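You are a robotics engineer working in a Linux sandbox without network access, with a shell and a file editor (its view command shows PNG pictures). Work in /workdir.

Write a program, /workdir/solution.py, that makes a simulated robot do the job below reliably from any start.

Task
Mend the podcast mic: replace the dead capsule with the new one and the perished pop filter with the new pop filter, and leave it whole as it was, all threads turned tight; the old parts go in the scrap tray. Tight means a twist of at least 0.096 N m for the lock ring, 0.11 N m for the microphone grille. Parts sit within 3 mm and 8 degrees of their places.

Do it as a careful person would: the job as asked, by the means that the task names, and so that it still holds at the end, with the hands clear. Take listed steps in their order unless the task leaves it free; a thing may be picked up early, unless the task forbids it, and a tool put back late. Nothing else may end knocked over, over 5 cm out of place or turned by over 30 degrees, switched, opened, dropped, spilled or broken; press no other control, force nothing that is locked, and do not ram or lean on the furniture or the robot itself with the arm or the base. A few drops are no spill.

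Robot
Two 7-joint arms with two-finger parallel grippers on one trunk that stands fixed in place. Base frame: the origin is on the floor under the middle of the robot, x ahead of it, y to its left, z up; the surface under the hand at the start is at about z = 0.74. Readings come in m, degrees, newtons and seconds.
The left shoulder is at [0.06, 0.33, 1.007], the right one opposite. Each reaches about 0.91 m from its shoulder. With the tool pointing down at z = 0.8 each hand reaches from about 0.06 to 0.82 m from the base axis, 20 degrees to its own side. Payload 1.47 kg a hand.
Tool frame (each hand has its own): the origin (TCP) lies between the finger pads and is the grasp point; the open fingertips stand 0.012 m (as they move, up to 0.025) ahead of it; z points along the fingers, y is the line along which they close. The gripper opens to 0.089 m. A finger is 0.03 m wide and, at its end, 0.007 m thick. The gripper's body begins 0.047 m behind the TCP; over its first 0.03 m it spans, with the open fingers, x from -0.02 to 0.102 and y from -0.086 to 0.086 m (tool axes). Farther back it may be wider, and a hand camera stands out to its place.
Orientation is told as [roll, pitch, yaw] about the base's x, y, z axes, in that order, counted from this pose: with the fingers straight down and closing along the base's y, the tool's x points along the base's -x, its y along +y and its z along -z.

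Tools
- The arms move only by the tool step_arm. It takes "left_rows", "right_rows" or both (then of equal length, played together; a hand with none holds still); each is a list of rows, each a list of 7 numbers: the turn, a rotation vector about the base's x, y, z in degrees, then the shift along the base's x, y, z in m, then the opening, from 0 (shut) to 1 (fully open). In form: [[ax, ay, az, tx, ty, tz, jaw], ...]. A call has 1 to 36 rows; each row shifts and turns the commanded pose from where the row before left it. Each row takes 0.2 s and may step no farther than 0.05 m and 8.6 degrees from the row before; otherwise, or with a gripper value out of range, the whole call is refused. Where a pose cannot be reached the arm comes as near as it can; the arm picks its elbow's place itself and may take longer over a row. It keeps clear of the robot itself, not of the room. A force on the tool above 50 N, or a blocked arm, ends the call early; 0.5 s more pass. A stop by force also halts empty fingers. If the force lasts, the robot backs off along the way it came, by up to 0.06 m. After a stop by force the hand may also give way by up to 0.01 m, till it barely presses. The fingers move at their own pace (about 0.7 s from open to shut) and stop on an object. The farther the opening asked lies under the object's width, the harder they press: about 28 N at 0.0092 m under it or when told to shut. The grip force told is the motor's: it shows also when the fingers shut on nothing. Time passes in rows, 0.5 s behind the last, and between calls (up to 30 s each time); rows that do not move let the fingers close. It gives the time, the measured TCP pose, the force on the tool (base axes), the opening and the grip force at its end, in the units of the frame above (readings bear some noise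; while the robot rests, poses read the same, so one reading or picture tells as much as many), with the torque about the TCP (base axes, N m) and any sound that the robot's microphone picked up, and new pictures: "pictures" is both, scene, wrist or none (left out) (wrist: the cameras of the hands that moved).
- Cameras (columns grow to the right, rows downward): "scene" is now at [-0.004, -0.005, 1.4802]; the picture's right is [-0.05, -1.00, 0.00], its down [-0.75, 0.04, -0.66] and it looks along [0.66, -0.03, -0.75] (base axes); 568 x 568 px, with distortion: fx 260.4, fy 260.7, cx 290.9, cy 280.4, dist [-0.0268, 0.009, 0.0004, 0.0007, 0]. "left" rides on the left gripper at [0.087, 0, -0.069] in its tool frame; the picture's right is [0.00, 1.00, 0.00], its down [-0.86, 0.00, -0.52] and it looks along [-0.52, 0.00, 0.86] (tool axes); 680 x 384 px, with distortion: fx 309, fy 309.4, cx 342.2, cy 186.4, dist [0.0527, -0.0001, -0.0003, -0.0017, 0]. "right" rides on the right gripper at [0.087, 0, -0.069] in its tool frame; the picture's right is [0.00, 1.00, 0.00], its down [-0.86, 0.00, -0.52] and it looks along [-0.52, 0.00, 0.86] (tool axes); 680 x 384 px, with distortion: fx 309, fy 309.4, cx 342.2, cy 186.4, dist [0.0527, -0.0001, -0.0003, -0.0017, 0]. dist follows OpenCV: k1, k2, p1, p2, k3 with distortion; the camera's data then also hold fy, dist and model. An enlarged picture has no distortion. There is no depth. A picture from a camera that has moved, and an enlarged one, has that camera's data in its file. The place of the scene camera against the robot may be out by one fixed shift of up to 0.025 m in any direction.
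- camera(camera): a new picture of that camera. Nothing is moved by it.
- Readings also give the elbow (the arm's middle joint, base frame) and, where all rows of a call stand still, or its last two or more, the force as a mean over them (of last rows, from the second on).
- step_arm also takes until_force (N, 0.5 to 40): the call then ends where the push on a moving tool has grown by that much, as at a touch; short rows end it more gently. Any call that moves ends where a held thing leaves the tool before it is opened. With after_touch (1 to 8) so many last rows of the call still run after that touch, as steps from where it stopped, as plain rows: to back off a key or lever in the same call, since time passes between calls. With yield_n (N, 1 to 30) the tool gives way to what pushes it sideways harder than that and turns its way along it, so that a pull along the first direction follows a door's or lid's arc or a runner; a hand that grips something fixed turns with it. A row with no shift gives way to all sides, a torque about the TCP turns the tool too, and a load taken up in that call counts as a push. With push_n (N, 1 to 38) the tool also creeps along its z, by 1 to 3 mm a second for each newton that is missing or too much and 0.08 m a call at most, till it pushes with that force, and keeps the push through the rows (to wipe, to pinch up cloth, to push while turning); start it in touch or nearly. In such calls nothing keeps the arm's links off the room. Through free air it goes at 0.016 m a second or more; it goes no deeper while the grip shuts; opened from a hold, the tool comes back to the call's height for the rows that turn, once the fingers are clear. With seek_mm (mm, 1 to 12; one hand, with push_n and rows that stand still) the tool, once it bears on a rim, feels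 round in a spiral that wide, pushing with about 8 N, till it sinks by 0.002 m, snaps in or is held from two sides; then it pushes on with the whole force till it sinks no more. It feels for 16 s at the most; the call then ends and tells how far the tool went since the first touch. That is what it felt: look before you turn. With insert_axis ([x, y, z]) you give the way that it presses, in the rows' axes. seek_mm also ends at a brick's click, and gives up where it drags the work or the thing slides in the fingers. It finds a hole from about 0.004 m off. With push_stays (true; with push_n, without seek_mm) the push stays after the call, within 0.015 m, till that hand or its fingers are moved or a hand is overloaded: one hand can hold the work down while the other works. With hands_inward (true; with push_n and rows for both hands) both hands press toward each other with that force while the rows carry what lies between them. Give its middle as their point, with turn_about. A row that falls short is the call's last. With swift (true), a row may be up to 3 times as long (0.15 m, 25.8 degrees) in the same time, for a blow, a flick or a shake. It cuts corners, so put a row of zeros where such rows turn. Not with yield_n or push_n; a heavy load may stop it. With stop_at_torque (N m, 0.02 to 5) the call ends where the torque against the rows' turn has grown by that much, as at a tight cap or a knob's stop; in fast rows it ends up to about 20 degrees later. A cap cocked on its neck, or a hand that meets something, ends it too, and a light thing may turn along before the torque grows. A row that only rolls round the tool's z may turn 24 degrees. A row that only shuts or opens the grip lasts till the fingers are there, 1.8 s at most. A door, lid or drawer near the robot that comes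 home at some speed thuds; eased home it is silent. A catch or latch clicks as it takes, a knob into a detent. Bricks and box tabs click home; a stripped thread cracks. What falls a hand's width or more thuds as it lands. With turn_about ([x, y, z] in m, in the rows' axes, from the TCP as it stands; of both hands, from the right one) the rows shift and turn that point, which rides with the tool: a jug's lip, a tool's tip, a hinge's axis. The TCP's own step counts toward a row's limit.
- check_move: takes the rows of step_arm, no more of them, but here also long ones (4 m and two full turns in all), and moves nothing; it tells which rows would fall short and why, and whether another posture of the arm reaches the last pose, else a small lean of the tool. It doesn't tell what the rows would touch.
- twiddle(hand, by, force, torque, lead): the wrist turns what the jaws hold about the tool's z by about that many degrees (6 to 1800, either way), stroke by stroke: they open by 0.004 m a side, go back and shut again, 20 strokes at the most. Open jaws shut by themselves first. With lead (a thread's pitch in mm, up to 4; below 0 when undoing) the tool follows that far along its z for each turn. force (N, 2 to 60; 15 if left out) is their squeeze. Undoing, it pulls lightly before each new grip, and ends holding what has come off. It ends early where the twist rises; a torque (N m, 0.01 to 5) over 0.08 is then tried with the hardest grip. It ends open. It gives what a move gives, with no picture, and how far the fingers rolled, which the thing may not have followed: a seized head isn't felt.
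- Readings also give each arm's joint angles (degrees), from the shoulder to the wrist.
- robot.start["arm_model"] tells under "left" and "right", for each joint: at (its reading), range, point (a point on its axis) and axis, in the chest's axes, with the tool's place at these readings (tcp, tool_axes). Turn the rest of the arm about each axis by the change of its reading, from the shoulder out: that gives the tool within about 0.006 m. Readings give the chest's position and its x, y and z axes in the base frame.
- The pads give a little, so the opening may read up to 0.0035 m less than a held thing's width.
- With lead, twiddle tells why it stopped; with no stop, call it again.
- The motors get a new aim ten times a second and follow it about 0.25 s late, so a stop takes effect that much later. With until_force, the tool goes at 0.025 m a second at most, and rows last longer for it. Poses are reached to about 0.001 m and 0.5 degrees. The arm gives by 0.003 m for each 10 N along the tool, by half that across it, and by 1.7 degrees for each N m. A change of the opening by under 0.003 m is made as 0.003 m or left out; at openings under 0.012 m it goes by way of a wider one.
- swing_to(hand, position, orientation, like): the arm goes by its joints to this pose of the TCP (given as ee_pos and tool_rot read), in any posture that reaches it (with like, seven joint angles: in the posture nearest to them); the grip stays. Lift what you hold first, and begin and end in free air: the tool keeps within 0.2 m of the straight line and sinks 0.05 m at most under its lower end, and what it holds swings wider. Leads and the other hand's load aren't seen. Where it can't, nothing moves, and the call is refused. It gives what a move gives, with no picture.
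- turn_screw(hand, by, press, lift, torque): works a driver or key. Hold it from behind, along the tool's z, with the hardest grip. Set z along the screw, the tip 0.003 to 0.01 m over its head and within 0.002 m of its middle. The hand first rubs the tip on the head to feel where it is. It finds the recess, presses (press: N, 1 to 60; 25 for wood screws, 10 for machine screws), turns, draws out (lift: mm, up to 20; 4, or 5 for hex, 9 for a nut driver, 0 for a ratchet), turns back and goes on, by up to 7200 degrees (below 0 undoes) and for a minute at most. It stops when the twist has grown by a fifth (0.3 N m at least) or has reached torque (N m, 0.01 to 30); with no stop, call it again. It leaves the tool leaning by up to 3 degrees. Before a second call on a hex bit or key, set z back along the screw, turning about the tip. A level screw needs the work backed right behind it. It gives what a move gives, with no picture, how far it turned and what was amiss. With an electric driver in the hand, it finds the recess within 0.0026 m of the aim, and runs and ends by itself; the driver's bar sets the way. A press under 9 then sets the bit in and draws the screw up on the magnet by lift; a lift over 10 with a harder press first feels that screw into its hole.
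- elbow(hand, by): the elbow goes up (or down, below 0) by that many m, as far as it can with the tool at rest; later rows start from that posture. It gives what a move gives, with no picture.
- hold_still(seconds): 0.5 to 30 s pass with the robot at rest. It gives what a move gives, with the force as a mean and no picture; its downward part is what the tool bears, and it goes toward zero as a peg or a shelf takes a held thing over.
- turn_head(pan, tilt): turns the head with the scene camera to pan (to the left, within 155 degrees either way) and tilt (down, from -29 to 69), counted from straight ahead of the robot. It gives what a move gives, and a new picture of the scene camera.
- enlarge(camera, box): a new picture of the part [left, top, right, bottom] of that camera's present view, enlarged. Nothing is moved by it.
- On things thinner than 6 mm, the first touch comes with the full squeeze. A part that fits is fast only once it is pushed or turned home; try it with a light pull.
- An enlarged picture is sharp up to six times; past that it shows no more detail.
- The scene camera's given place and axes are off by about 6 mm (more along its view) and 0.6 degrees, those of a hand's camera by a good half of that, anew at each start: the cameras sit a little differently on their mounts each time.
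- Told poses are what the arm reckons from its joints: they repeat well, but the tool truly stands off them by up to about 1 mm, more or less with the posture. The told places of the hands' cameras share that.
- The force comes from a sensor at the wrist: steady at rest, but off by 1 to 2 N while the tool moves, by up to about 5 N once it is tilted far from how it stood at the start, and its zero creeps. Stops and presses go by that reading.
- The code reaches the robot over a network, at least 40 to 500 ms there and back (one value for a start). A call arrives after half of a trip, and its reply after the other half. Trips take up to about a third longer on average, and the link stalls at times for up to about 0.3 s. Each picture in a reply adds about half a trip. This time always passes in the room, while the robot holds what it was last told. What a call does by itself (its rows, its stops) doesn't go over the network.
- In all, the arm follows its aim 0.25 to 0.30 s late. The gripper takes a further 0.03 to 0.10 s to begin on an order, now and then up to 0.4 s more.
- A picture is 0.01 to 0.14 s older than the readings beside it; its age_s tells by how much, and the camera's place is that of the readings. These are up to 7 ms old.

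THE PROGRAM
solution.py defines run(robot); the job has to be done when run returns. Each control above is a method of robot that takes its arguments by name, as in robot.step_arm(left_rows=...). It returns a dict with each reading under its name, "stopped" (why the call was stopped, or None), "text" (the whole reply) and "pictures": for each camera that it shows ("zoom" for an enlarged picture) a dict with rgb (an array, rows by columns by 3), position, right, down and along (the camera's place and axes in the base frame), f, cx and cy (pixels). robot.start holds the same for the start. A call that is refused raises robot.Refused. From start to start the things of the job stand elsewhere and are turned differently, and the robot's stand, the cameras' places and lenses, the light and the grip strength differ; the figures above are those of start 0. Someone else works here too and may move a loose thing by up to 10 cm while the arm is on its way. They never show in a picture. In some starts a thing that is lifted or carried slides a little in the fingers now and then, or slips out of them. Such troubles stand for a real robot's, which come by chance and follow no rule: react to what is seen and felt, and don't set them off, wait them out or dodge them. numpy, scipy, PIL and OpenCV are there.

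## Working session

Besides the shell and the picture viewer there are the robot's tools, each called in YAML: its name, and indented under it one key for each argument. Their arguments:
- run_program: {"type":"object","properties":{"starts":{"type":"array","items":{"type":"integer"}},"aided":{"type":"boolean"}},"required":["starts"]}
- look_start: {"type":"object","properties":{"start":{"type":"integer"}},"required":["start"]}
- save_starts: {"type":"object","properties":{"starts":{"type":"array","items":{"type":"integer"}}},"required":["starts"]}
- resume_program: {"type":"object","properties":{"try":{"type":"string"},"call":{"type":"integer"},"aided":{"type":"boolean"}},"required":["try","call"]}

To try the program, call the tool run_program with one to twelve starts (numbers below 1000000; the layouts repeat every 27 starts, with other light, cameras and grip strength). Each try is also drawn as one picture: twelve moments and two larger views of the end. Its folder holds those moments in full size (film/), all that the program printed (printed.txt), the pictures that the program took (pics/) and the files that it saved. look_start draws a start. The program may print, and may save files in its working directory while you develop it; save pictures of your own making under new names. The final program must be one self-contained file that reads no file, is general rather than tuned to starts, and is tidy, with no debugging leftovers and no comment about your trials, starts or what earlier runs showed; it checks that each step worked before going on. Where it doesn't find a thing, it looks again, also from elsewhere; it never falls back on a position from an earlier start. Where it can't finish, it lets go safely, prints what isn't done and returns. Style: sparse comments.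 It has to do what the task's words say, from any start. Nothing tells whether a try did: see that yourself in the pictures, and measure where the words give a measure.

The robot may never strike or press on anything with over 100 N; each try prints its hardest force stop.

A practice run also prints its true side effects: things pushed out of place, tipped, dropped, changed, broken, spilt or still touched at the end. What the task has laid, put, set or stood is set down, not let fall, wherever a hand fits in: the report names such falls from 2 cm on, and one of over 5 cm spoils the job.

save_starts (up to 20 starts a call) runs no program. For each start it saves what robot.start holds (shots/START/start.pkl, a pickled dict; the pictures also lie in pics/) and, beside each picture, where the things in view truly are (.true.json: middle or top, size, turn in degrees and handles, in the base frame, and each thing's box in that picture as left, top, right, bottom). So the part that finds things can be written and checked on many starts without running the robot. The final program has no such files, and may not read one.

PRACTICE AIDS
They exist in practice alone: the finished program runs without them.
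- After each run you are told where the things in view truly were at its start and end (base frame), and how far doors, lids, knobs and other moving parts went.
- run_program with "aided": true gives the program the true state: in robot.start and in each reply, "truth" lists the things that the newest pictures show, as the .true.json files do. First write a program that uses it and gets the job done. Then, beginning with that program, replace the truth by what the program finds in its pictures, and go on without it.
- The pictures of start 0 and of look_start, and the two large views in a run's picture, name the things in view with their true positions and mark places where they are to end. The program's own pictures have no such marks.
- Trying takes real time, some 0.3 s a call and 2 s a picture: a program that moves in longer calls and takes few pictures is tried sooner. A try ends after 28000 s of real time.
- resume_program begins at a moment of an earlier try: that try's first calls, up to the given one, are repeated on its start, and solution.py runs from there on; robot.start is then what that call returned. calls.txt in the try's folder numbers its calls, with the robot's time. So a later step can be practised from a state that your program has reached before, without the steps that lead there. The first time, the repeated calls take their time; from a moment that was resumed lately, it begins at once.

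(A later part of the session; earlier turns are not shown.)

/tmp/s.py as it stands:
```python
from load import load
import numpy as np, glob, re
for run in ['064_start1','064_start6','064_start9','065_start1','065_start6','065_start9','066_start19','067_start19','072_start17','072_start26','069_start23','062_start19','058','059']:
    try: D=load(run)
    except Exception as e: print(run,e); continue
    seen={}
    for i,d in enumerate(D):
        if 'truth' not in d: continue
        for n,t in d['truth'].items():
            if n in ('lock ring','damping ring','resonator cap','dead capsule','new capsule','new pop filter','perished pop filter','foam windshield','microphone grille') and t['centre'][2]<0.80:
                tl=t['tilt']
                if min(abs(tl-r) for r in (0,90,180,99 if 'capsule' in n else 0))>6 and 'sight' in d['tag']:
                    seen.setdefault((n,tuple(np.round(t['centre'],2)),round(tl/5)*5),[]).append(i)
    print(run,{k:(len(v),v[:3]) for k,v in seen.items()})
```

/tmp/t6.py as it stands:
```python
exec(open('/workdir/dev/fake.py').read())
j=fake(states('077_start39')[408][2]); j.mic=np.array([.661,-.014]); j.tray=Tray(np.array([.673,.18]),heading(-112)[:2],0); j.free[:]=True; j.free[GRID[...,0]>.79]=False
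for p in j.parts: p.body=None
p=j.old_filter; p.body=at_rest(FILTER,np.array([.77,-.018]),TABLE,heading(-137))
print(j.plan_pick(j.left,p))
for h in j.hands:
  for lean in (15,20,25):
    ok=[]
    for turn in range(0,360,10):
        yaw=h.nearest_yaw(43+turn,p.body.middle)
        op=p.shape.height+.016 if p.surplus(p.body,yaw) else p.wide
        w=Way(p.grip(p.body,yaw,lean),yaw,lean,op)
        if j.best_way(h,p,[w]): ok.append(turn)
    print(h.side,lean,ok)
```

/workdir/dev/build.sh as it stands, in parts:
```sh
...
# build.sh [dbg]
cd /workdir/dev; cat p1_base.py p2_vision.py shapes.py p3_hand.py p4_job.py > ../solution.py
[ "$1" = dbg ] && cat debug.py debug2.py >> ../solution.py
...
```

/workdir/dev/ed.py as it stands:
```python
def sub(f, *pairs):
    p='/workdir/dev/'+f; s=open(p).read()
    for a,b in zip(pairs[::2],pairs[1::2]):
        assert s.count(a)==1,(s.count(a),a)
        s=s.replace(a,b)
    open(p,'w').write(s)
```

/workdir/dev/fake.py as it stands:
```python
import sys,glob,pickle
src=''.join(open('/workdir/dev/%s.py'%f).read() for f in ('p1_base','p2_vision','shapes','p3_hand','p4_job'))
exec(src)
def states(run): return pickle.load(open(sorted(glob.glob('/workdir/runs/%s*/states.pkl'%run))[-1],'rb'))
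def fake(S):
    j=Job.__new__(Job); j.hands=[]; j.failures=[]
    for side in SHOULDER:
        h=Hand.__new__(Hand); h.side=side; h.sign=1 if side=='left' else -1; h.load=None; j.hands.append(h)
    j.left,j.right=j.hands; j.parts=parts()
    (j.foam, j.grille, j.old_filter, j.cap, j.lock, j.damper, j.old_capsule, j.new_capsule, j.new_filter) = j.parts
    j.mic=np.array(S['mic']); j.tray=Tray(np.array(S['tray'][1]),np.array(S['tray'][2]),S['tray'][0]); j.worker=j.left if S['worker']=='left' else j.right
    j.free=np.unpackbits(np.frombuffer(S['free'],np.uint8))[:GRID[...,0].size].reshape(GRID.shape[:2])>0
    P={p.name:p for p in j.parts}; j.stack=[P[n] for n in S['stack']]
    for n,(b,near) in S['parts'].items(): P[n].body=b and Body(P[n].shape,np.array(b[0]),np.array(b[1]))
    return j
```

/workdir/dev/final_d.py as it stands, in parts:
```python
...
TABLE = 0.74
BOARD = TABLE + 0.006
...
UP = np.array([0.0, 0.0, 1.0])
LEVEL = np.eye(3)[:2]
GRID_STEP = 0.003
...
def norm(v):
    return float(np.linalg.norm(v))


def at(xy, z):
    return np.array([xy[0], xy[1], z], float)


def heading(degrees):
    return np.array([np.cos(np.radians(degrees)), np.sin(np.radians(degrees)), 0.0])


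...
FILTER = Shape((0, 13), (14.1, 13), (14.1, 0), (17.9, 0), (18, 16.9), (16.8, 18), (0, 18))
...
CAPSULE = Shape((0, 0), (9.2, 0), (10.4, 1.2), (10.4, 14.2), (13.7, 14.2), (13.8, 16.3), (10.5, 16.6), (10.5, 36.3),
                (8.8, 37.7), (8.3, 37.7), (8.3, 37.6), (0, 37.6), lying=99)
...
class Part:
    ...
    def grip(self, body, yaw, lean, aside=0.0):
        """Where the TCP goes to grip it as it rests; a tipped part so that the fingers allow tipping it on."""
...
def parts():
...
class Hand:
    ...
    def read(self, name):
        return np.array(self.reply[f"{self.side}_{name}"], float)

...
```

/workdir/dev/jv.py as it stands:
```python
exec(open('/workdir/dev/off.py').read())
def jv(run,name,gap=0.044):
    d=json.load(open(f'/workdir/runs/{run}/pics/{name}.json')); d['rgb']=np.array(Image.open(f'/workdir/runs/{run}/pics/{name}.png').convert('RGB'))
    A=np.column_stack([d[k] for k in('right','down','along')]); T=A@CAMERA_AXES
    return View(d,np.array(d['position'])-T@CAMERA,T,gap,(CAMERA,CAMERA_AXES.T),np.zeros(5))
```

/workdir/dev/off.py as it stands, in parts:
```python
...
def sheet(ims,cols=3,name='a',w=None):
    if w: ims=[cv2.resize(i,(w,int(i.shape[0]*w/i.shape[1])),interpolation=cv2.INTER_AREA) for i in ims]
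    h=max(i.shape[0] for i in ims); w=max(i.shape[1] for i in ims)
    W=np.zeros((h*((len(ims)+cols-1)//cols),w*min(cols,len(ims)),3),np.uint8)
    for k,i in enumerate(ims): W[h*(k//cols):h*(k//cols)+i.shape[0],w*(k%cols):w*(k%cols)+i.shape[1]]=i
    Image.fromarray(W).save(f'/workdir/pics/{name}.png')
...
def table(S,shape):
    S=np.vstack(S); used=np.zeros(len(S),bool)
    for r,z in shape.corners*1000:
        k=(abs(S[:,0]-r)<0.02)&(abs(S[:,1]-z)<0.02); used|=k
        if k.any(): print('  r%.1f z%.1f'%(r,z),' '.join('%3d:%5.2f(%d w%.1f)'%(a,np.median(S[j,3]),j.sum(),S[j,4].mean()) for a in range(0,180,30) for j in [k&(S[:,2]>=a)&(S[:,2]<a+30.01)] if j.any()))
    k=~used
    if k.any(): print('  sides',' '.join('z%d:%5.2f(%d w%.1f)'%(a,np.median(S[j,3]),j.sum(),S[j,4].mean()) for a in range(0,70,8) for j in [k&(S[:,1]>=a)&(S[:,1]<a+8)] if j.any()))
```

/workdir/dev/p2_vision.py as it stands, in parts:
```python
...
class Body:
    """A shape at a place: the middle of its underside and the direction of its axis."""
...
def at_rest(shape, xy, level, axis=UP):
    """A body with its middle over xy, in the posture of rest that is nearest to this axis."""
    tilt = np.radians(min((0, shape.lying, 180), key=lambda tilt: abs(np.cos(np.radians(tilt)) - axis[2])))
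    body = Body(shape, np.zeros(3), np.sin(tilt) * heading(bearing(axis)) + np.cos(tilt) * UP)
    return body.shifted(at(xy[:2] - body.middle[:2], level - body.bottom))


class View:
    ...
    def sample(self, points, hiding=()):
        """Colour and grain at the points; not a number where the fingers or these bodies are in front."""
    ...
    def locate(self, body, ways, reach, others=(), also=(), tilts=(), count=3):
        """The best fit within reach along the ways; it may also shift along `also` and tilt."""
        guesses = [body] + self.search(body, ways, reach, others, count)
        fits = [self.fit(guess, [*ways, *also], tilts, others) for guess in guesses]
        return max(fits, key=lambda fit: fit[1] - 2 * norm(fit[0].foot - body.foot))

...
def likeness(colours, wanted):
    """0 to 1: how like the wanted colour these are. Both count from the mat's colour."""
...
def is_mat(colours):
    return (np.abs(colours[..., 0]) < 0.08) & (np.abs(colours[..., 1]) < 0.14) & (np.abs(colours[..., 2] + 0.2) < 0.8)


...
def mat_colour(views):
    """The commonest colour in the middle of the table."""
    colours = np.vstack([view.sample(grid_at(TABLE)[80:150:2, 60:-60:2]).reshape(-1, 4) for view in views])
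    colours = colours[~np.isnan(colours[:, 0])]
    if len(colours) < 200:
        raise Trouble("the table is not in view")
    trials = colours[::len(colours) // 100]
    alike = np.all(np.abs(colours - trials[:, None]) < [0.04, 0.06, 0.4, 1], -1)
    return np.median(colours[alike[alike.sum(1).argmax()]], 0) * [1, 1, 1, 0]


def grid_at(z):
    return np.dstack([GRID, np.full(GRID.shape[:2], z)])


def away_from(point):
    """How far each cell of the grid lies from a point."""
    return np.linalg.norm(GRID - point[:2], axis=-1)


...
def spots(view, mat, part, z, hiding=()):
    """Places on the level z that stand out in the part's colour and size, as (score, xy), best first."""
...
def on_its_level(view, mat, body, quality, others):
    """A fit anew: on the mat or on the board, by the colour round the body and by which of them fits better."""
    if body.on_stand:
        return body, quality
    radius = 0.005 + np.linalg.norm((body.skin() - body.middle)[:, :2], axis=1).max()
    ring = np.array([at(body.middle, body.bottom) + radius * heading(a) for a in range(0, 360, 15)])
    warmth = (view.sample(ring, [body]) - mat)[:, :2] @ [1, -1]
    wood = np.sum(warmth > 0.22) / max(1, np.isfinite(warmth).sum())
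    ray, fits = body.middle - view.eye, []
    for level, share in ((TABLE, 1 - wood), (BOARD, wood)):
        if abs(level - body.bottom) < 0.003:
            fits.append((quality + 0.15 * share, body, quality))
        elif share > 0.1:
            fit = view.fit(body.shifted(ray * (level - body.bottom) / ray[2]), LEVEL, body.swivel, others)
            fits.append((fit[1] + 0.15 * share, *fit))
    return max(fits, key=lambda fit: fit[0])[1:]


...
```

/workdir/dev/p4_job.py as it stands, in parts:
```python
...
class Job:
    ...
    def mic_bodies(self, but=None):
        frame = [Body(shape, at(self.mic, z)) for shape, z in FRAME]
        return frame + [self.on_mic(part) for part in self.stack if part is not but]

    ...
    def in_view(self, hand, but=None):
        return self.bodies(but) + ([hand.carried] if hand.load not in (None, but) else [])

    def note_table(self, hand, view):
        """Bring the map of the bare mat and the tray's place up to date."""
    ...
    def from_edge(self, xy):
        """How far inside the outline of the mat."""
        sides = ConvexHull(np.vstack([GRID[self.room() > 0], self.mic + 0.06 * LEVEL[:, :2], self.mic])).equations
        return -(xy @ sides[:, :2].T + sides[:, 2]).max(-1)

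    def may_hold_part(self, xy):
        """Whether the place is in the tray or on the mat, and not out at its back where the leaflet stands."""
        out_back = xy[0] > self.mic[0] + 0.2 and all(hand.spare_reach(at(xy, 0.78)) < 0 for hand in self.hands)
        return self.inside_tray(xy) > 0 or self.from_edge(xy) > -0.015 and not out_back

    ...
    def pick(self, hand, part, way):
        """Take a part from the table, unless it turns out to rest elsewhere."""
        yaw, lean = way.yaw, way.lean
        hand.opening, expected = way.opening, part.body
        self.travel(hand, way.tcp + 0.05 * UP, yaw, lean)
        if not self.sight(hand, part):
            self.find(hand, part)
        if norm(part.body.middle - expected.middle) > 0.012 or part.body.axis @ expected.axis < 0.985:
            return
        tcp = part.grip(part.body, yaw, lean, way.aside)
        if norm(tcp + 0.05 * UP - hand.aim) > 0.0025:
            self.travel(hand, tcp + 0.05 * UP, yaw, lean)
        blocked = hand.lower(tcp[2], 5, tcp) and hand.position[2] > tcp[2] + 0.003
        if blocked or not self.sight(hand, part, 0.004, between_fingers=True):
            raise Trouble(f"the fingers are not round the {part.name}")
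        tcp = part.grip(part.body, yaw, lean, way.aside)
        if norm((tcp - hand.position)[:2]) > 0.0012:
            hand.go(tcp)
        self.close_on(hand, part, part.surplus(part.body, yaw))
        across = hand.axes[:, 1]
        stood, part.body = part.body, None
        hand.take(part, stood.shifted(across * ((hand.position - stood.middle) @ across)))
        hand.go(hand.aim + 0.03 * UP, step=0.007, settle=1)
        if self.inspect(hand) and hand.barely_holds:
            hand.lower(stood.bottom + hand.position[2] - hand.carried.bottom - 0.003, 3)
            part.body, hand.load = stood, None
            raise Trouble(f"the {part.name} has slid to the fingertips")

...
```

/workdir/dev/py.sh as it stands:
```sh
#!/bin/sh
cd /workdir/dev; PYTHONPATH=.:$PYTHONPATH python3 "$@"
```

View /workdir/pics/a.png

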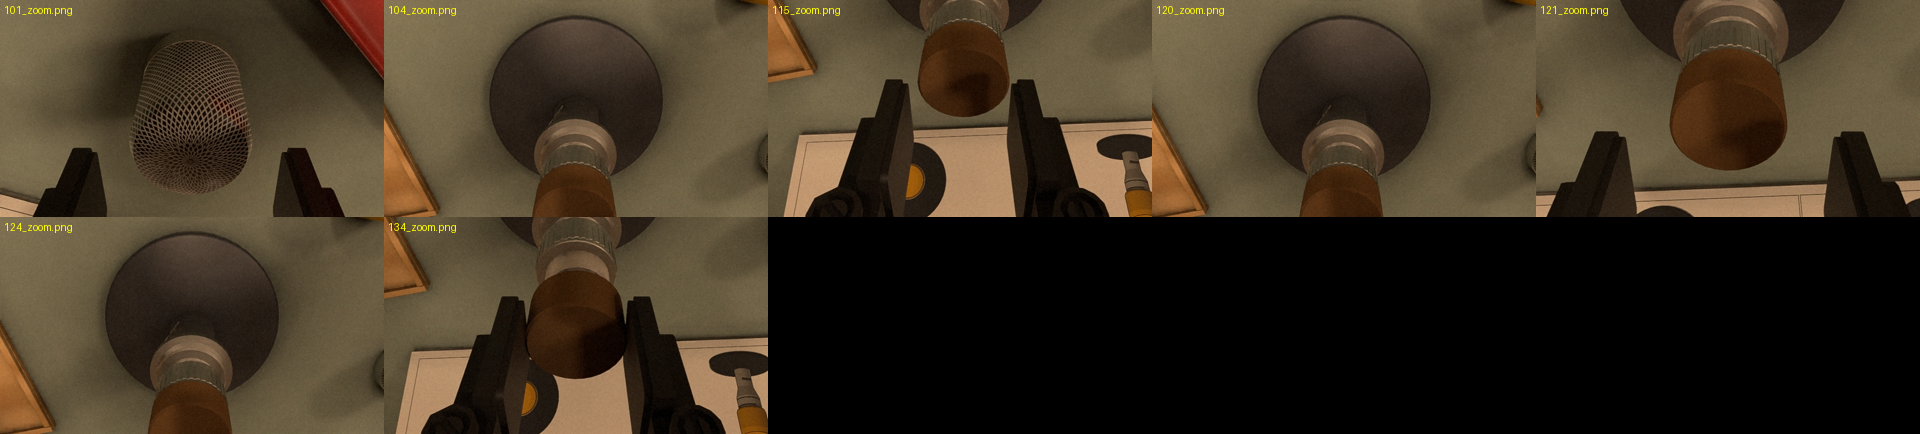

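```bash
cd /workdir/dev; sed -i "s/^print(j.plan_pick/j.stack=[]\nprint(j.plan_pick/" /tmp/t6.py; timeout 100 ./py.sh /tmp/t6.py; grep -h -A12 "loosen_filter" ../runs/077_start39/log.txt | cut -c1-215 | head -16; grep -h "pull_off<take_off" ../runs/0[67]*/log.txt | grep "jaw0.0346" | grep -o "shift\[[^]]*\]\|gap[0-9.]* g[0-9.-]*\|STOP.\{30\}" | tr '\n' ' ' | cut -c1-2500
```

```text
None
left 15 []
left 20 []
left 25 []
right 15 []
right 20 []
right 25 []
84 144.6 step_arm R n4 turn[0.0,0.0,0.0] shift[0.0,0.0,0.0] jaw0.0200 -> p[0.4804,-0.0221,0.8942] r[-0.1,0.2,20.9] F[-0.2,0.4,0.3] M[-0.01,-0.03,-0.06] gap0.0336 g25.8 j[42,14,-6,112,2,55,-166] @jaws<loosen_filter<p
85 146.2 step_arm R n4 turn[0.0,0.0,0.0] shift[0.0,0.0,2.0] jaw0.0200 -> p[0.4805,-0.0223,0.8958] r[-0.1,0.2,21.0] F[-0.1,0.2,-0.3] M[-0.03,-0.01,0.0] gap0.0331 g26.0 j[42,14,-6,111,2,55,-166] @move<loosen_filter<pu
86 148.0 step_arm R n3 turn[0.0,0.0,0.0] shift[0.0,0.0,0.0] jaw0.0346 -> p[0.4804,-0.0224,0.8963] r[-0.1,0.2,21.0] F[0.0,0.4,-0.2] M[-0.05,0.0,0.0] gap0.0352 g1.3 j[42,14,-6,111,2,55,-166] @jaws<close_on<pull_off<ta
87 149.5 step_arm R n4 turn[0.2,-0.2,-0.0] shift[-0.1,0.5,12.1] jaw0.0346 -> p[0.4804,-0.0216,0.9082] r[-0.1,0.2,21.0] F[-0.2,0.3,-0.4] M[-0.05,-0.03,0.01] gap0.0352 g0.8 j[42,13,-6,110,2,57,-166] @move<pull_off<tak
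88 150.6 step_arm R n2 turn[0.0,0.0,0.0] shift[0.0,0.0,15.0] jaw0.0346 -> p[0.4808,-0.0214,0.9229] r[0.0,0.0,21.1] F[-0.3,0.1,-0.6] M[-0.01,-0.04,0.01] gap0.0352 g0.6 j[42,12,-6,109,2,59,-166] @move<go<pull_off<take
89 150.6 enlarge R box=[160,156,513,355] pic32 @zoom<inspect<g<pull_off<take_off<attempt
# INSPECT perished pop filter True held [-0.1, 0.1, 30.6] err[-0.1, -0.3, -0.7] tilt0 q0.85 d[-0.1, -0.0, 3.4] t0.2 | col[0.32, -0.24, -1.0, 0.03] n34 True
90 153.0 step_arm R n6 turn[0.0,0.0,-1.7] shift[125.2,-62.6,-3.3] jaw0.0346 -> p[0.6062,-0.0845,0.9195] r[0.0,0.1,19.4] F[-0.1,0.3,-0.4] M[-0.03,-0.01,0.01] gap0.0352 g0.7 j[25,27,-1,88,1,65,-176] @move<go<fly<trave
91 153.0 camera R pic33 @look<set_down<park<g<take_off<attempt
92 153.0 enlarge R box=[162,154,511,351] pic34 @zoom<inspect<g<set_down<park<g
# INSPECT perished pop filter True held [-0.1, 0.1, 30.6] err[0.2, -0.5, -0.1] tilt0 q0.86 d[-0.1, -0.0, 5.0] t0.4 | col[0.33, -0.28, -1.16, 0.04] n34 True
93 155.6 step_arm R n4 turn[0.0,-0.0,0.0] shift[-0.1,0.2,-76.9] jaw0.0346 -> p[0.6051,-0.0844,0.8425] r[0.0,-0.1,19.4] F[-0.3,0.4,-0.2] M[-0.05,-0.05,0.01] gap0.0352 g1.0 j[24,32,0,94,0,54,-175] @move<go<set_down<pa
94 159.9 step_arm R n17 turn[-0.0,0.0,-0.0] shift[0.0,0.0,-75.9] jaw0.0346 until_force=3 -> p[0.6059,-0.0842,0.7681] r[-0.1,-0.1,19.4] F[-0.3,0.4,-0.3] M[-0.06,-0.05,0.01] gap0.0352 g1.1 j[19,39,6,96,-6,45,-172] STO
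95 161.0 step_arm R n1 turn[0.0,0.0,0.0] shift[0.0,0.0,0.0] jaw0.0480 -> p[0.6061,-0.0842,0.7682] r[-0.1,-0.1,19.4] F[-0.2,0.4,-0.2] M[-0.04,-0.03,0.01] gap0.048 g0.1 j[19,39,6,96,-6,45,-172] @jaws<set_down<park<g<t
shift[0.0,0.0,0.0] gap0.0348 g0.9 shift[0.2,0.4,11.3] gap0.0348 g1.8 shift[0.0,0.0,15.0] gap0.0348 g0.7 shift[0.0,0.0,0.0] gap0.0347 g0.7 shift[0.2,-0.1,10.5] gap0.0347 g1.4 shift[0.0,0.0,15.0] gap0.0347 g1.1 shift[0.0,0.0,0.0] gap0.0343 g0.4 shift[-1.9,0.6,6.6] gap0.0343 g0.0 shift[0.0,0.0,15.2] gap0.0343 g0.4 shift[0.0,0.0,0.0] gap0.0344 g0.4 shift[-1.3,1.2,6.9] gap0.0344 g0.2 shift[0.0,0.0,15.0] gap0.0344 g0.4 shift[0.0,0.0,0.0] gap0.0344 g0.3 shift[-0.1,-0.2,9.5] gap0.0344 g0.2 shift[0.0,0.0,15.0] gap0.0344 g0.4 shift[0.0,0.0,0.0] gap0.0359 g3.2 shift[-0.2,0.1,10.6] gap0.0359 g4.4 shift[1.1,0.2,21.9] gap0.034 g0.1 STOP stopped in row 3 (right hand) shift[-0.3,-0.3,-7.4] gap0.034 g0.0 shift[0.0,0.0,0.0] gap0.0344 g1.5 shift[-0.5,-0.5,11.7] gap0.0344 g0.5 shift[0.0,0.0,15.2] gap0.0344 g0.6 shift[0.0,0.0,0.0] gap0.0352 g1.0 shift[0.4,0.0,11.2] gap0.0348 g0.5 shift[0.0,0.0,15.0] gap0.0348 g0.4 shift[0.0,0.0,0.0] gap0.0352 g0.5 shift[-0.6,0.2,9.3] gap0.0352 g0.3 shift[0.0,0.0,15.0] gap0.0352 g0.7 shift[0.0,0.0,0.0] gap0.0348 g0.0 shift[0.0,0.0,9.9] gap0.0344 g0.6 shift[0.0,0.0,15.2] gap0.0344 g0.0 shift[0.0,0.0,0.0] gap0.0349 g1.1 shift[-0.3,-0.2,9.4] gap0.0344 g0.7 shift[0.0,0.0,15.2] gap0.0349 g0.4 shift[0.0,0.0,0.0] gap0.0352 g0.1 shift[-1.6,-0.8,6.5] gap0.0352 g0.1 shift[0.0,0.0,15.2] gap0.0352 g0.2 shift[0.0,0.0,0.0] gap0.0351 g0.1 shift[-0.2,0.3,10.0] gap0.0351 g0.5 shift[0.0,0.0,15.0] gap0.0351 g0.4 shift[0.0,0.0,0.0] gap0.035 g0.4 shift[-0.2,0.6,10.4] gap0.035 g0.7 shift[0.0,0.0,15.2] gap0.035 g0.5 shift[0.0,0.0,0.0] gap0.0347 g0.5 shift[-0.4,0.1,8.1]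 gap0.0347 g0.1 shift[0.0,0.0,15.2] gap0.0347 g0.5 shift[0.0,0.0,0.0] gap0.0351 g0.1 shift[-0.1,0.5,6.1] gap0.0351 g0.6 shift[0.0,0.0,15.2] gap0.0351 g0.4 shift[0.0,0.0,0.0] gap0.035 g0.9 shift[0.0,-0.2,11.9] gap0.0346 g0.5 shift[0.0,0.0,15.0] gap0.035 g1.0 shift[0.0,0.0,0.0] gap0.0343 g0.4 shift[0.9,0.3,10.1] gap0.0343 g0.5 shift[0.0,0.0,15.2] gap0.0343 g0.6 shift[0.0,0.0,0.0] gap0.0344 g0.3 shift[-0.3,-0.7,9.4] gap0.0344 g0.6 shift[0.0,0.0,15.0] gap0.0344 g0.6 shift[0.0,0.0,0.0] gap0.0352 g1.3 shift[0.0,0.0,13.9] gap0.0352 g2.1 shift[0.0,0.0,15.0] gap0.0352 g1.3 shift[0.0,0.0,0.0] gap0.0344 g0.0 shift[0.2,-0.3,11.9] gap0.0344 g0.1 shift[0.0,0.0,15.2] gap0.0344 g0.5 shift[0.0,0.0,0.0] gap0.0352 g0.7 shift[-0.3,0.2,11.8] gap0.0348 g0.0 shift[0.0,0.0,15.0] gap0.0348 g0.0 shift[0.0,0.0,0.0] gap0.0352 g1.3 shift[-0.1,0.5,12.1] gap0.0352 g0.8 shift[0.0,0.0,15.0] gap0.0352 g0.6 
```

```bash
cd /workdir/dev; sed -i "s/for lean in (15,20,25)/for lean in (25,-30,-45,-55)/; s/^j.stack=\[\]//" /tmp/t6.py; timeout 100 ./py.sh /tmp/t6.py
```

```text
None
left 25 []
left -30 []
left -45 [50]
left -55 [50]
right 25 []
right -30 []
right -45 []
right -55 []
```

```bash
cd /workdir/dev; cat > /tmp/e.py <<'EOF'
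from ed import sub
sub('p4_job.py','''        tcp = part.grip(part.body, yaw, lean, way.aside)
        if norm(tcp + 0.05''','''        off_flange = 0.005 * UP * (self.setbacks > 1 and part.shape is CAPSULE and part.body.tilt < 1)
        tcp = part.grip(part.body, yaw, lean, way.aside) + off_flange
        if norm(tcp + 0.05''',
'''        tcp = part.grip(part.body, yaw, lean, way.aside)
        if norm((tcp - hand''','''        tcp = part.grip(part.body, yaw, lean, way.aside) + off_flange
        if norm((tcp - hand''')
EOF
./py.sh /tmp/e.py; cat > /tmp/t7.py <<'EOF'
exec(open('/workdir/dev/jv.py').read())
cap=parts()[7]
for run,xy,extra in (('080_start301',(.57,-.252),['238_right']),('080_start216',(.551,-.198),[]),('080_start412',(.541,-.384),[]),('080_start245',(.646,-.103),[]),('079_start101',(.66,-.14),[]),('079_start117',(.698,-.253),[]),('079_start133',(.677,-.174),[]),('076_start39',(.582,-.273),[])):
    names=sorted(os.path.basename(f)[:-4] for f in glob.glob(f'/workdir/runs/{run}/pics/0[01]*_right.png'))
    mat=mat_colour([jv(run,n,0.089) for n in names[2:4]])
    for n in [names[4]]+extra:
        v=jv(run,n,0.089); z=TABLE+.019
        s=spots(v,mat,cap,z); near=away_from(np.array(xy))<.025
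        like=likeness(v.sample(grid_at(z))-mat,cap.colour).astype(np.float32); size=cap.shape.radius/GRID_STEP
        sc=cv2.GaussianBlur(like,(0,0),.6*size)-1.3*cv2.GaussianBlur(like,(0,0),2.5*size)
        c=(v.sample(grid_at(z))-mat)[near]; c=c[np.argsort(c[:,1])[:25]]
        print(run,n,'score %.2f'%sc[near].max(),[(round(float(a),2),round(norm(b-xy),2)) for a,b in s[:4]],np.median(c,0))
EOF
timeout 100 ./py.sh /tmp/t7.py
```

```text
080_start301 012_right score 0.65 [(0.65, 0.0), (0.53, 0.46), (0.32, 0.45), (0.2, 0.37)] [ 0.55 -1.44 -0.78  0.12]
080_start301 238_right score 0.49 [(0.49, 0.0), (0.15, 0.31)] [ 0.5  -1.21 -0.79  0.11]
080_start216 013_right score 0.65 [(0.65, 0.01), (0.58, 0.33), (0.32, 0.39), (0.24, 0.44)] [ 0.53 -1.39 -0.82  0.12]
080_start412 013_right score 0.60 [(0.63, 0.37), (0.6, 0.0), (0.51, 0.55), (0.42, 0.45)] [ 0.49 -1.05 -0.77  0.1 ]
080_start245 013_right score 0.31 [(0.31, 0.01), (0.3, 0.52), (0.29, 0.51), (0.22, 0.48)] [ 0.47 -0.91 -0.72  0.1 ]
079_start101 012_right score -0.00 [(0.48, 0.5), (0.24, 0.48), (0.24, 0.5), (0.13, 0.13)] [nan nan nan nan]
079_start117 012_right score 0.65 [(0.65, 0.0), (0.35, 0.22), (0.22, 0.28), (0.2, 0.3)] [ 0.55 -1.37 -0.9   0.14]
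079_start133 012_right score 0.00 [(0.46, 0.43), (0.4, 0.33), (0.11, 0.51), (0.11, 0.5)] [nan nan nan nan]
076_start39 012_right score 0.64 [(0.64, 0.01)] [ 0.54 -1.09 -0.82  0.09]
```

```bash
cd /workdir/dev; cat > /tmp/t8.py <<'EOF'
exec(open('/workdir/dev/jv.py').read())
run='080_start301'
R=sorted(os.path.basename(f)[:-4] for f in glob.glob(f'/workdir/runs/{run}/pics/0[01]*_right.png')); L=sorted(os.path.basename(f)[:-4] for f in glob.glob(f'/workdir/runs/{run}/pics/0[01]*_left.png'))
print(R,L)
mr=mat_colour([jv(run,n,0.089) for n in R[2:4]]); ml=mat_colour([jv(run,n,0.089) for n in L[2:4]]); print(mr,ml)
ims=[]
for n,mat in [(n,ml) for n in L[2:4]]+[(n,mr) for n in R[2:]]+[('238_right',mr),('240_right',mr),('245_left',ml),('247_left',ml)]:
    v=jv(run,n,0.089); c=v.sample(grid_at(TABLE))-mat; k=(abs(c[...,0])<.2)&(abs(c[...,1])<.25)&(abs(c[...,2])<.7)
    print(n,np.median(c[k],0),round(is_mat(c).sum()/k.sum(),2))
    im=np.zeros(c.shape[:2]+(3,),np.uint8); im[np.isfinite(c[...,0])]=(90,0,0); im[is_mat(c)]=(200,200,200); im=np.ascontiguousarray(im[::-1,::-1]); cv2.putText(im,n,(3,14),0,0.45,(255,255,0),1); ims.append(im)
sheet(ims,4)
EOF
timeout 100 ./py.sh /tmp/t8.py
```

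```text
['000_right', '002_right', '009_right', '011_right', '012_right', '013_right'] ['000_left', '001_left', '004_left', '006_left']
[ 0.01 -0.22  4.71  0.  ] [ 0.11 -0.28  4.43  0.  ]
004_left [ 0.   -0.    0.04  0.01] 0.94
006_left [ 0.   -0.   -0.02  0.01] 0.97
009_right [ 0.   -0.   -0.04  0.01] 0.93
011_right [ 0.   -0.   -0.09  0.01] 0.98
012_right [ 0.   -0.   -0.01  0.01] 0.98
013_right [ 0.   -0.   -0.04  0.01] 0.98
238_right [ 0.   -0.   -0.11  0.01] 0.9
240_right [0.   0.   0.01 0.01] 0.88
245_left [ 0.    0.   -0.04  0.01] 0.94
247_left [ 0.01  0.   -0.09  0.01] 0.79
```

View /workdir/pics/a.png

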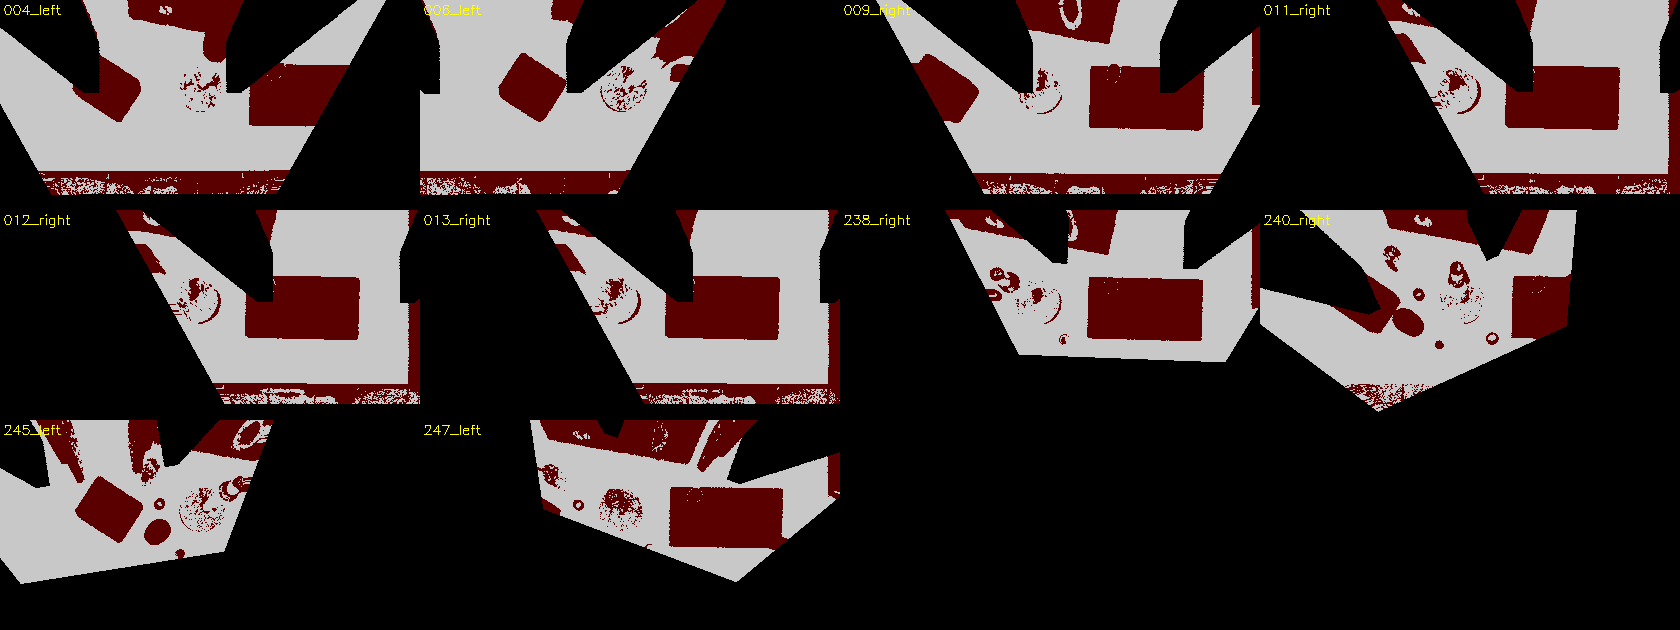

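```bash
cd /workdir/dev; head -18 ../runs/080_start301/calls.txt | tr '\n' ';'; cat > /tmp/t9.py <<'EOF'
exec(open('/workdir/dev/jv.py').read())
exec(open('/workdir/dev/fake.py').read())
run='080_start301'
j=fake(states('077_start39')[30][2]); j.mic=np.array([.617,.027]); j.tray=None; j.stack=list(j.parts[6::-1])
for p in j.parts: p.body=None
seen=[]
for h,names in ((j.left,['004_left','006_left']),(j.right,['009_right','011_right'])):
    vs=[jv(run,n,0.089) for n in names]; h.mat=mat_colour(vs); seen+=[(v,h.mat) for v in vs]
hiding=j.mic_bodies()
j.free=np.any([is_mat(v.sample(grid_at(TABLE),hiding)-m) for v,m in seen],0)
for n in ('012_right','238_right'):
    v=jv(run,n,0.089); j.note_table(j.right,v)
    for p in (j.new_capsule,):
        s=spots(v,j.right.mat,p,TABLE+p.shape.height/2,j.in_view(j.right))
        print(n,[(round(float(a),2),b,j.may_hold_part(b),j.from_edge(b)) for a,b in s[:4]])
    like=likeness(v.sample(grid_at(TABLE+p.shape.height/2))-j.right.mat,p.colour).astype(np.float32); print(like.max())
EOF
timeout 100 ./py.sh /tmp/t9.py
```

```text
1 0.1 s camera;2 0.2 s camera;3 1.9 s step_arm;4 2.0 s camera;5 4.3 s step_arm;6 4.4 s camera;7 6.2 s step_arm;8 6.3 s camera;9 8.8 s step_arm;10 8.9 s camera;11 9.6 s camera;12 9.8 s camera;13 10.2 s enlarge;14 13.0 s enlarge;15 15.5 s enlarge;16 17.9 s enlarge;17 20.6 s elbow;18 24.4 s step_arm;012_right [(0.65, array([ 0.57, -0.25]), True, np.float64(0.18300000000000016)), (0.32, array([ 0.86, -0.6 ]), False, np.float64(-0.010321075048847161)), (0.2, array([ 0.48, -0.61]), np.False_, np.float64(-0.01638743794020836)), (0.17, array([ 0.44, -0.6 ]), np.False_, np.float64(-0.015462638959384045))]
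0.9999811
238_right [(0.49, array([ 0.57, -0.25]), True, np.float64(0.18000000000000016)), (0.15, array([ 0.83, -0.07]), False, np.float64(0.07200000000000006))]
0.9990561
```

```bash
cd /workdir/dev; cat > /tmp/t10.py <<'EOF'
exec(open('/workdir/dev/jv.py').read())
def vote(views,region):
    c=np.vstack([v.sample(grid_at(TABLE)[region]).reshape(-1,4) for v in views]); c=c[~np.isnan(c[:,0])]
    t=c[::len(c)//100]; alike=np.all(np.abs(c-t[:,None])<[0.04,0.06,0.4,1],-1); n=alike.sum(1); b=n.argmax()
    other=np.abs(t[:,:2]-t[b,:2]).max(1)>.15
    return '%5.2f %5.2f ratio %4.1f'%(t[b,0],t[b,1],n[b]/max(1,n[other].max() if other.any() else 1))
for d in sorted(glob.glob('/workdir/runs/068*')+glob.glob('/workdir/runs/07[1569]*')+glob.glob('/workdir/runs/080*')):
    run=os.path.basename(d); out=run
    for side in ('left','right'):
        N=sorted(os.path.basename(f)[:-4] for f in glob.glob(f'{d}/pics/0[01]*_{side}.png'))[2:4]
        vs=[jv(run,n,0.089) for n in N]
        out+=' | '+side[0]+' old '+vote(vs,np.s_[80:150:2,60:-60:2])+' new '+vote(vs,np.s_[45:150:2,30:-30:2])
    print(out)
EOF
timeout 200 ./py.sh /tmp/t10.py
```

```text
068_start20 | l old  0.03 -0.24 ratio  4.6 new  0.02 -0.26 ratio  7.0 | r old  0.01 -0.25 ratio  1.9 new  0.00 -0.24 ratio  3.6
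068_start21 | l old  0.05 -0.25 ratio  7.7 new  0.05 -0.24 ratio 11.3 | r old -0.03 -0.19 ratio  2.8 new -0.04 -0.20 ratio  4.3
068_start22 | l old  0.04 -0.21 ratio  4.7 new  0.02 -0.23 ratio 12.4 | r old  0.03 -0.24 ratio  1.4 new  0.03 -0.23 ratio  3.0
068_start23 | l old  0.06 -0.28 ratio  5.5 new  0.06 -0.29 ratio  4.7 | r old -0.00 -0.24 ratio  3.3 new -0.01 -0.24 ratio  3.6
071_start24 | l old  0.03 -0.24 ratio  5.5 new  0.04 -0.24 ratio 12.7 | r old  0.04 -0.24 ratio  1.3 new  0.04 -0.25 ratio  3.1
071_start25 | l old  0.01 -0.21 ratio  4.8 new -0.00 -0.19 ratio 11.0 | r old -0.02 -0.21 ratio  1.1 new -0.01 -0.21 ratio  3.2
071_start26 | l old -0.05 -0.20 ratio 12.1 new -0.06 -0.19 ratio  7.2 | r old  0.01 -0.21 ratio 11.3 new  0.02 -0.21 ratio  4.9
075_start44 | l old  0.03 -0.24 ratio  9.8 new  0.03 -0.24 ratio  9.1 | r old -0.02 -0.22 ratio  3.3 new -0.03 -0.21 ratio  3.4
075_start50 | l old  0.07 -0.25 ratio  5.6 new  0.07 -0.25 ratio  4.8 | r old  0.01 -0.23 ratio  3.3 new  0.01 -0.25 ratio  3.5
075_start53 | l old  0.01 -0.25 ratio 11.4 new  0.01 -0.24 ratio  6.6 | r old  0.00 -0.20 ratio  9.7 new  0.01 -0.18 ratio  5.1
076_start32 | l old  0.04 -0.23 ratio  7.6 new  0.02 -0.21 ratio 14.7 | r old  0.03 -0.22 ratio  1.9 new  0.04 -0.21 ratio  2.6
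076_start35 | l old  0.02 -0.21 ratio 14.8 new  0.02 -0.22 ratio  7.1 | r old  0.03 -0.25 ratio  4.9 new  0.02 -0.24 ratio  3.4
076_start39 | l old  0.05 -0.25 ratio  7.6 new  0.05 -0.25 ratio 14.3 | r old  0.01 -0.23 ratio  1.5 new  0.00 -0.24 ratio  3.0
076_start42 | l old -0.03 -0.18 ratio  8.7 new -0.02 -0.18 ratio  5.9 | r old -0.01 -0.19 ratio  3.5 new -0.01 -0.19 ratio  3.8
079_start101 | l old -0.03 -0.20 ratio  4.7 new -0.03 -0.20 ratio  7.4 | r old -0.04 -0.20 ratio  1.8 new -0.03 -0.20 ratio  3.3
079_start117 | l old -0.00 -0.22 ratio 11.1 new -0.01 -0.23 ratio 12.1 | r old  0.01 -0.24 ratio  2.4 new  0.01 -0.24 ratio  3.3
079_start133 | l old -0.00 -0.18 ratio  4.8 new -0.01 -0.17 ratio 10.1 | r old -0.08 -0.17 ratio  1.2 new -0.08 -0.16 ratio  3.3
080_start216 | l old -0.00 -0.22 ratio  8.4 new -0.01 -0.22 ratio 14.1 | r old  0.06 -0.26 ratio  1.7 new  0.04 -0.25 ratio  3.2
080_start245 | l old  0.02 -0.23 ratio  5.6 new  0.04 -0.23 ratio  5.2 | r old  0.03 -0.25 ratio  3.5 new  0.02 -0.25 ratio  4.2
080_start301 | l old  0.11 -0.26 ratio  4.2 new  0.12 -0.28 ratio 11.9 | r old  0.02 -0.22 ratio  1.0 new  0.02 -0.21 ratio  2.9
080_start412 | l old -0.08 -0.17 ratio  6.2 new -0.06 -0.15 ratio 13.8 | r old -0.05 -0.16 ratio  1.5 new -0.05 -0.19 ratio  2.9
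```

```bash
cd /workdir/dev; cat > /tmp/e.py <<'EOF'
from ed import sub
sub('p2_vision.py','[80:150:2, 60:-60:2]','[45:150:2, 30:-30:2]','warmth > 0.22','warmth > 0.3',
'"""The commonest colour in the middle of the table."""','"""The commonest colour on the table, over an area in which the board cannot outweigh the mat."""')
EOF
./py.sh /tmp/e.py && ./build.sh && awk 'length>120' ../solution.py; python3 -m py_compile ../solution.py && cp ../solution.py final_e.py; diff final_d.py final_e.py; cat > /tmp/t11.py <<'EOF'
exec(open('/workdir/dev/jv.py').read())
mat=mat_colour([jv('080_start301',n,0.089) for n in ('009_right','011_right')]); print(mat)
for n in ('253_zoom','256_zoom'):
    v=jv('080_start301',n,0.0436)
    for lev in (TABLE,BOARD):
        f,q=on_its_level(v,mat,*v.locate(Body(CAPSULE,at((0.573,-0.254),lev)),LEVEL,0.012),[]); print(n,lev,f.foot.round(4).tolist(),round(q,2))
v=jv('080_start216','122_zoom',0.052); mat=mat_colour([jv('080_start216',n,0.089) for n in ('009_right','012_right')])
print(on_its_level(v,mat,*v.locate(at_rest(FILTER,np.array([.77,-.014]),TABLE,heading(-137)),LEVEL,0.012),[])[0].bottom)
EOF
timeout 60 ./py.sh /tmp/t11.py
```

```text
1586 ../solution.py
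457,458c457,458
<     """The commonest colour in the middle of the table."""
<     colours = np.vstack([view.sample(grid_at(TABLE)[80:150:2, 60:-60:2]).reshape(-1, 4) for view in views])
---
>     """The commonest colour on the table, over an area in which the board cannot outweigh the mat."""
>     colours = np.vstack([view.sample(grid_at(TABLE)[45:150:2, 30:-30:2]).reshape(-1, 4) for view in views])
497,498c497,498
<     warmth = view.sample(ring, [body])[:, 0] - mat[0]
<     wood = np.sum(warmth > 0.2) / max(1, np.isfinite(warmth).sum())
---
>     warmth = (view.sample(ring, [body]) - mat)[:, :2] @ [1, -1]
>     wood = np.sum(warmth > 0.3) / max(1, np.isfinite(warmth).sum())
1196c1196,1197
<         tcp = part.grip(part.body, yaw, lean, way.aside)
---
>         off_flange = 0.005 * UP * (self.setbacks > 1 and part.shape is CAPSULE and part.body.tilt < 1)
>         tcp = part.grip(part.body, yaw, lean, way.aside) + off_flange
1202c1203
<         tcp = part.grip(part.body, yaw, lean, way.aside)
---
>         tcp = part.grip(part.body, yaw, lean, way.aside) + off_flange
[ 0.01 -0.22  4.71  0.  ]
253_zoom 0.74 [0.573, -0.2563, 0.746] 0.64
253_zoom 0.746 [0.5728, -0.2544, 0.746] 0.69
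256_zoom 0.74 [0.5681, -0.2527, 0.746] 0.64
256_zoom 0.746 [0.5738, -0.2541, 0.746] 0.68
0.74
```

run_program:
  starts: [505,634,777,838]

```text
start 505: the program ran to its end; ended at 855 s after 497 calls; force stops 0; side effects: none; picture: runs/081_start505/film.png
truly, at the start (base frame, m): podcast mic middle [0.566, 0.013, 0.795], turned -151.0 degrees; new capsule middle [0.609, -0.253, 0.765], turned 166.0 degrees; new pop filter middle [0.554, -0.353, 0.755], turned -179.0 degrees; foam windshield middle [0.566, 0.013, 0.875], turned -151.0 degrees; microphone grille middle [0.566, 0.013, 0.86], turned -151.0 degrees; scrap top [0.544, 0.274, 0.744], turned -126.0 degrees; scrap tray middle [0.544, 0.274, 0.752], turned -126.0 degrees; spares board middle [0.584, -0.302, 0.745], turned -80.0 degrees
truly, at the end (base frame, m): podcast mic middle [0.566, 0.013, 0.795], turned -151.0 degrees; foam windshield middle [0.566, 0.013, 0.875], turned -161.0 degrees; microphone grille middle [0.566, 0.013, 0.86], turned -14.0 degrees; dead capsule middle [0.559, 0.3, 0.763], turned -119.0 degrees; perished pop filter middle [0.531, 0.255, 0.753], turned 99.0 degrees; scrap top [0.544, 0.274, 0.744], turned -126.0 degrees; scrap tray middle [0.544, 0.274, 0.752], turned -126.0 degrees; spares board middle [0.585, -0.302, 0.745], turned -80.0 degrees
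Trouble: the fingers are not round the damping ring
Trouble: the lock ring is not tight
The mic is mended.

start 634: the program ran to its end; ended at 683 s after 419 calls; force stops 0; side effects: none; picture: runs/081_start634/film.png
truly, at the start (base frame, m): podcast mic middle [0.585, -0.075, 0.795], turned -111.0 degrees; new capsule middle [0.732, -0.259, 0.765], turned -136.0 degrees; new pop filter middle [0.628, -0.243, 0.755], turned -91.0 degrees; foam windshield middle [0.585, -0.075, 0.875], turned -111.0 degrees; microphone grille middle [0.585, -0.075, 0.86], turned -111.0 degrees; scrap top [0.67, 0.227, 0.744], turned -127.0 degrees; scrap tray middle [0.67, 0.227, 0.752], turned -127.0 degrees
truly, at the end (base frame, m): podcast mic middle [0.585, -0.076, 0.795], turned -111.0 degrees; foam windshield middle [0.586, -0.075, 0.875], turned -112.0 degrees; microphone grille middle [0.585, -0.076, 0.86], turned 25.0 degrees; dead capsule middle [0.678, 0.245, 0.763], turned -88.0 degrees; perished pop filter middle [0.657, 0.207, 0.753], turned -55.0 degrees; scrap top [0.67, 0.227, 0.744], turned -127.0 degrees; spares board middle [0.67, -0.347, 0.745], turned -90.0 degrees; scrap tray middle [0.67, 0.227, 0.752], turned -127.0 degrees; red tour t-shirt middle [0.65, 0.651, 0.781], its own corners (two of the hem, then the upper outer ends) [[0.514, 0.695, 0.742], [0.65, 0.669, 0.741], [0.564, 0.574, 0.743], [0.58, 0.73, 0.741]], the middle of its top edge [0.789, 0.642, 0.749], 13% lying open
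Trouble: the fingers are not round the resonator cap
The mic is mended.

start 777: the program ran to its end; ended at 674 s after 396 calls; force stops 0; side effects: none; picture: runs/081_start777/film.png
truly, at the start (base frame, m): podcast mic middle [0.641, -0.061, 0.795], turned -100.0 degrees; new capsule middle [0.636, -0.291, 0.765], turned 31.0 degrees; new pop filter middle [0.715, -0.257, 0.755], turned 147.0 degrees; foam windshield middle [0.641, -0.061, 0.875], turned -100.0 degrees; microphone grille middle [0.641, -0.061, 0.86], turned -100.0 degrees; scrap top [0.58, 0.219, 0.744], turned -59.0 degrees; spares board middle [0.677, -0.334, 0.745], turned -89.0 degrees; scrap tray middle [0.58, 0.219, 0.752], turned -59.0 degrees
truly, at the end (base frame, m): podcast mic middle [0.641, -0.061, 0.795], turned -100.0 degrees; foam windshield middle [0.641, -0.061, 0.875], turned -140.0 degrees; microphone grille middle [0.641, -0.061, 0.86], turned 38.0 degrees; dead capsule middle [0.595, 0.198, 0.763], turned -78.0 degrees; perished pop filter middle [0.571, 0.238, 0.753], turned 0.0 degrees; scrap top [0.581, 0.219, 0.744], turned -59.0 degrees; scrap tray middle [0.581, 0.219, 0.752], turned -59.0 degrees; spares board middle [0.677, -0.334, 0.745], turned -89.0 degrees; red tour t-shirt middle [0.65, 0.651, 0.781], its own corners (two of the hem, then the upper outer ends) [[0.514, 0.695, 0.742], [0.65, 0.669, 0.741], [0.564, 0.574, 0.743], [0.58, 0.729, 0.741]], the middle of its top edge [0.789, 0.642, 0.749], 13% lying open
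The mic is mended.

start 838: the program ran to its end; ended at 748 s after 432 calls; force stops 0; side effects: none; picture: runs/081_start838/film.png
truly, at the start (base frame, m): podcast mic middle [0.619, 0.098, 0.795], turned -51.0 degrees; new capsule middle [0.586, -0.088, 0.765], turned -32.0 degrees; new pop filter middle [0.535, -0.211, 0.755], turned 72.0 degrees; foam windshield middle [0.619, 0.098, 0.875], turned -51.0 degrees; microphone grille middle [0.619, 0.098, 0.86], turned -51.0 degrees; scrap top [0.531, 0.336, 0.744], turned -70.0 degrees; spares board middle [0.559, -0.231, 0.745], turned -89.0 degrees; scrap tray middle [0.531, 0.336, 0.752], turned -70.0 degrees
truly, at the end (base frame, m): podcast mic middle [0.622, 0.099, 0.795], turned -53.0 degrees; new capsule middle [0.622, 0.098, 0.855], turned -10.0 degrees; new pop filter middle [0.622, 0.098, 0.874], turned 91.0 degrees; foam windshield middle [0.623, 0.098, 0.875], turned -55.0 degrees; lock ring middle [0.622, 0.099, 0.854], turned -90.0 degrees; microphone grille middle [0.622, 0.099, 0.86], turned 147.0 degrees; dead capsule middle [0.539, 0.317, 0.763], turned 61.0 degrees; perished pop filter middle [0.525, 0.358, 0.753], turned 47.0 degrees; scrap top [0.532, 0.336, 0.744], turned -70.0 degrees; scrap tray middle [0.532, 0.336, 0.752], turned -70.0 degrees; spares board middle [0.559, -0.231, 0.745], turned -89.0 degrees
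Trouble: the left hand did not get to [0.621 0.099 0.923]
Trouble: the perished pop filter slipped out of the fingers
Trouble: the new capsule slipped out of the fingers
The mic is mended.
```

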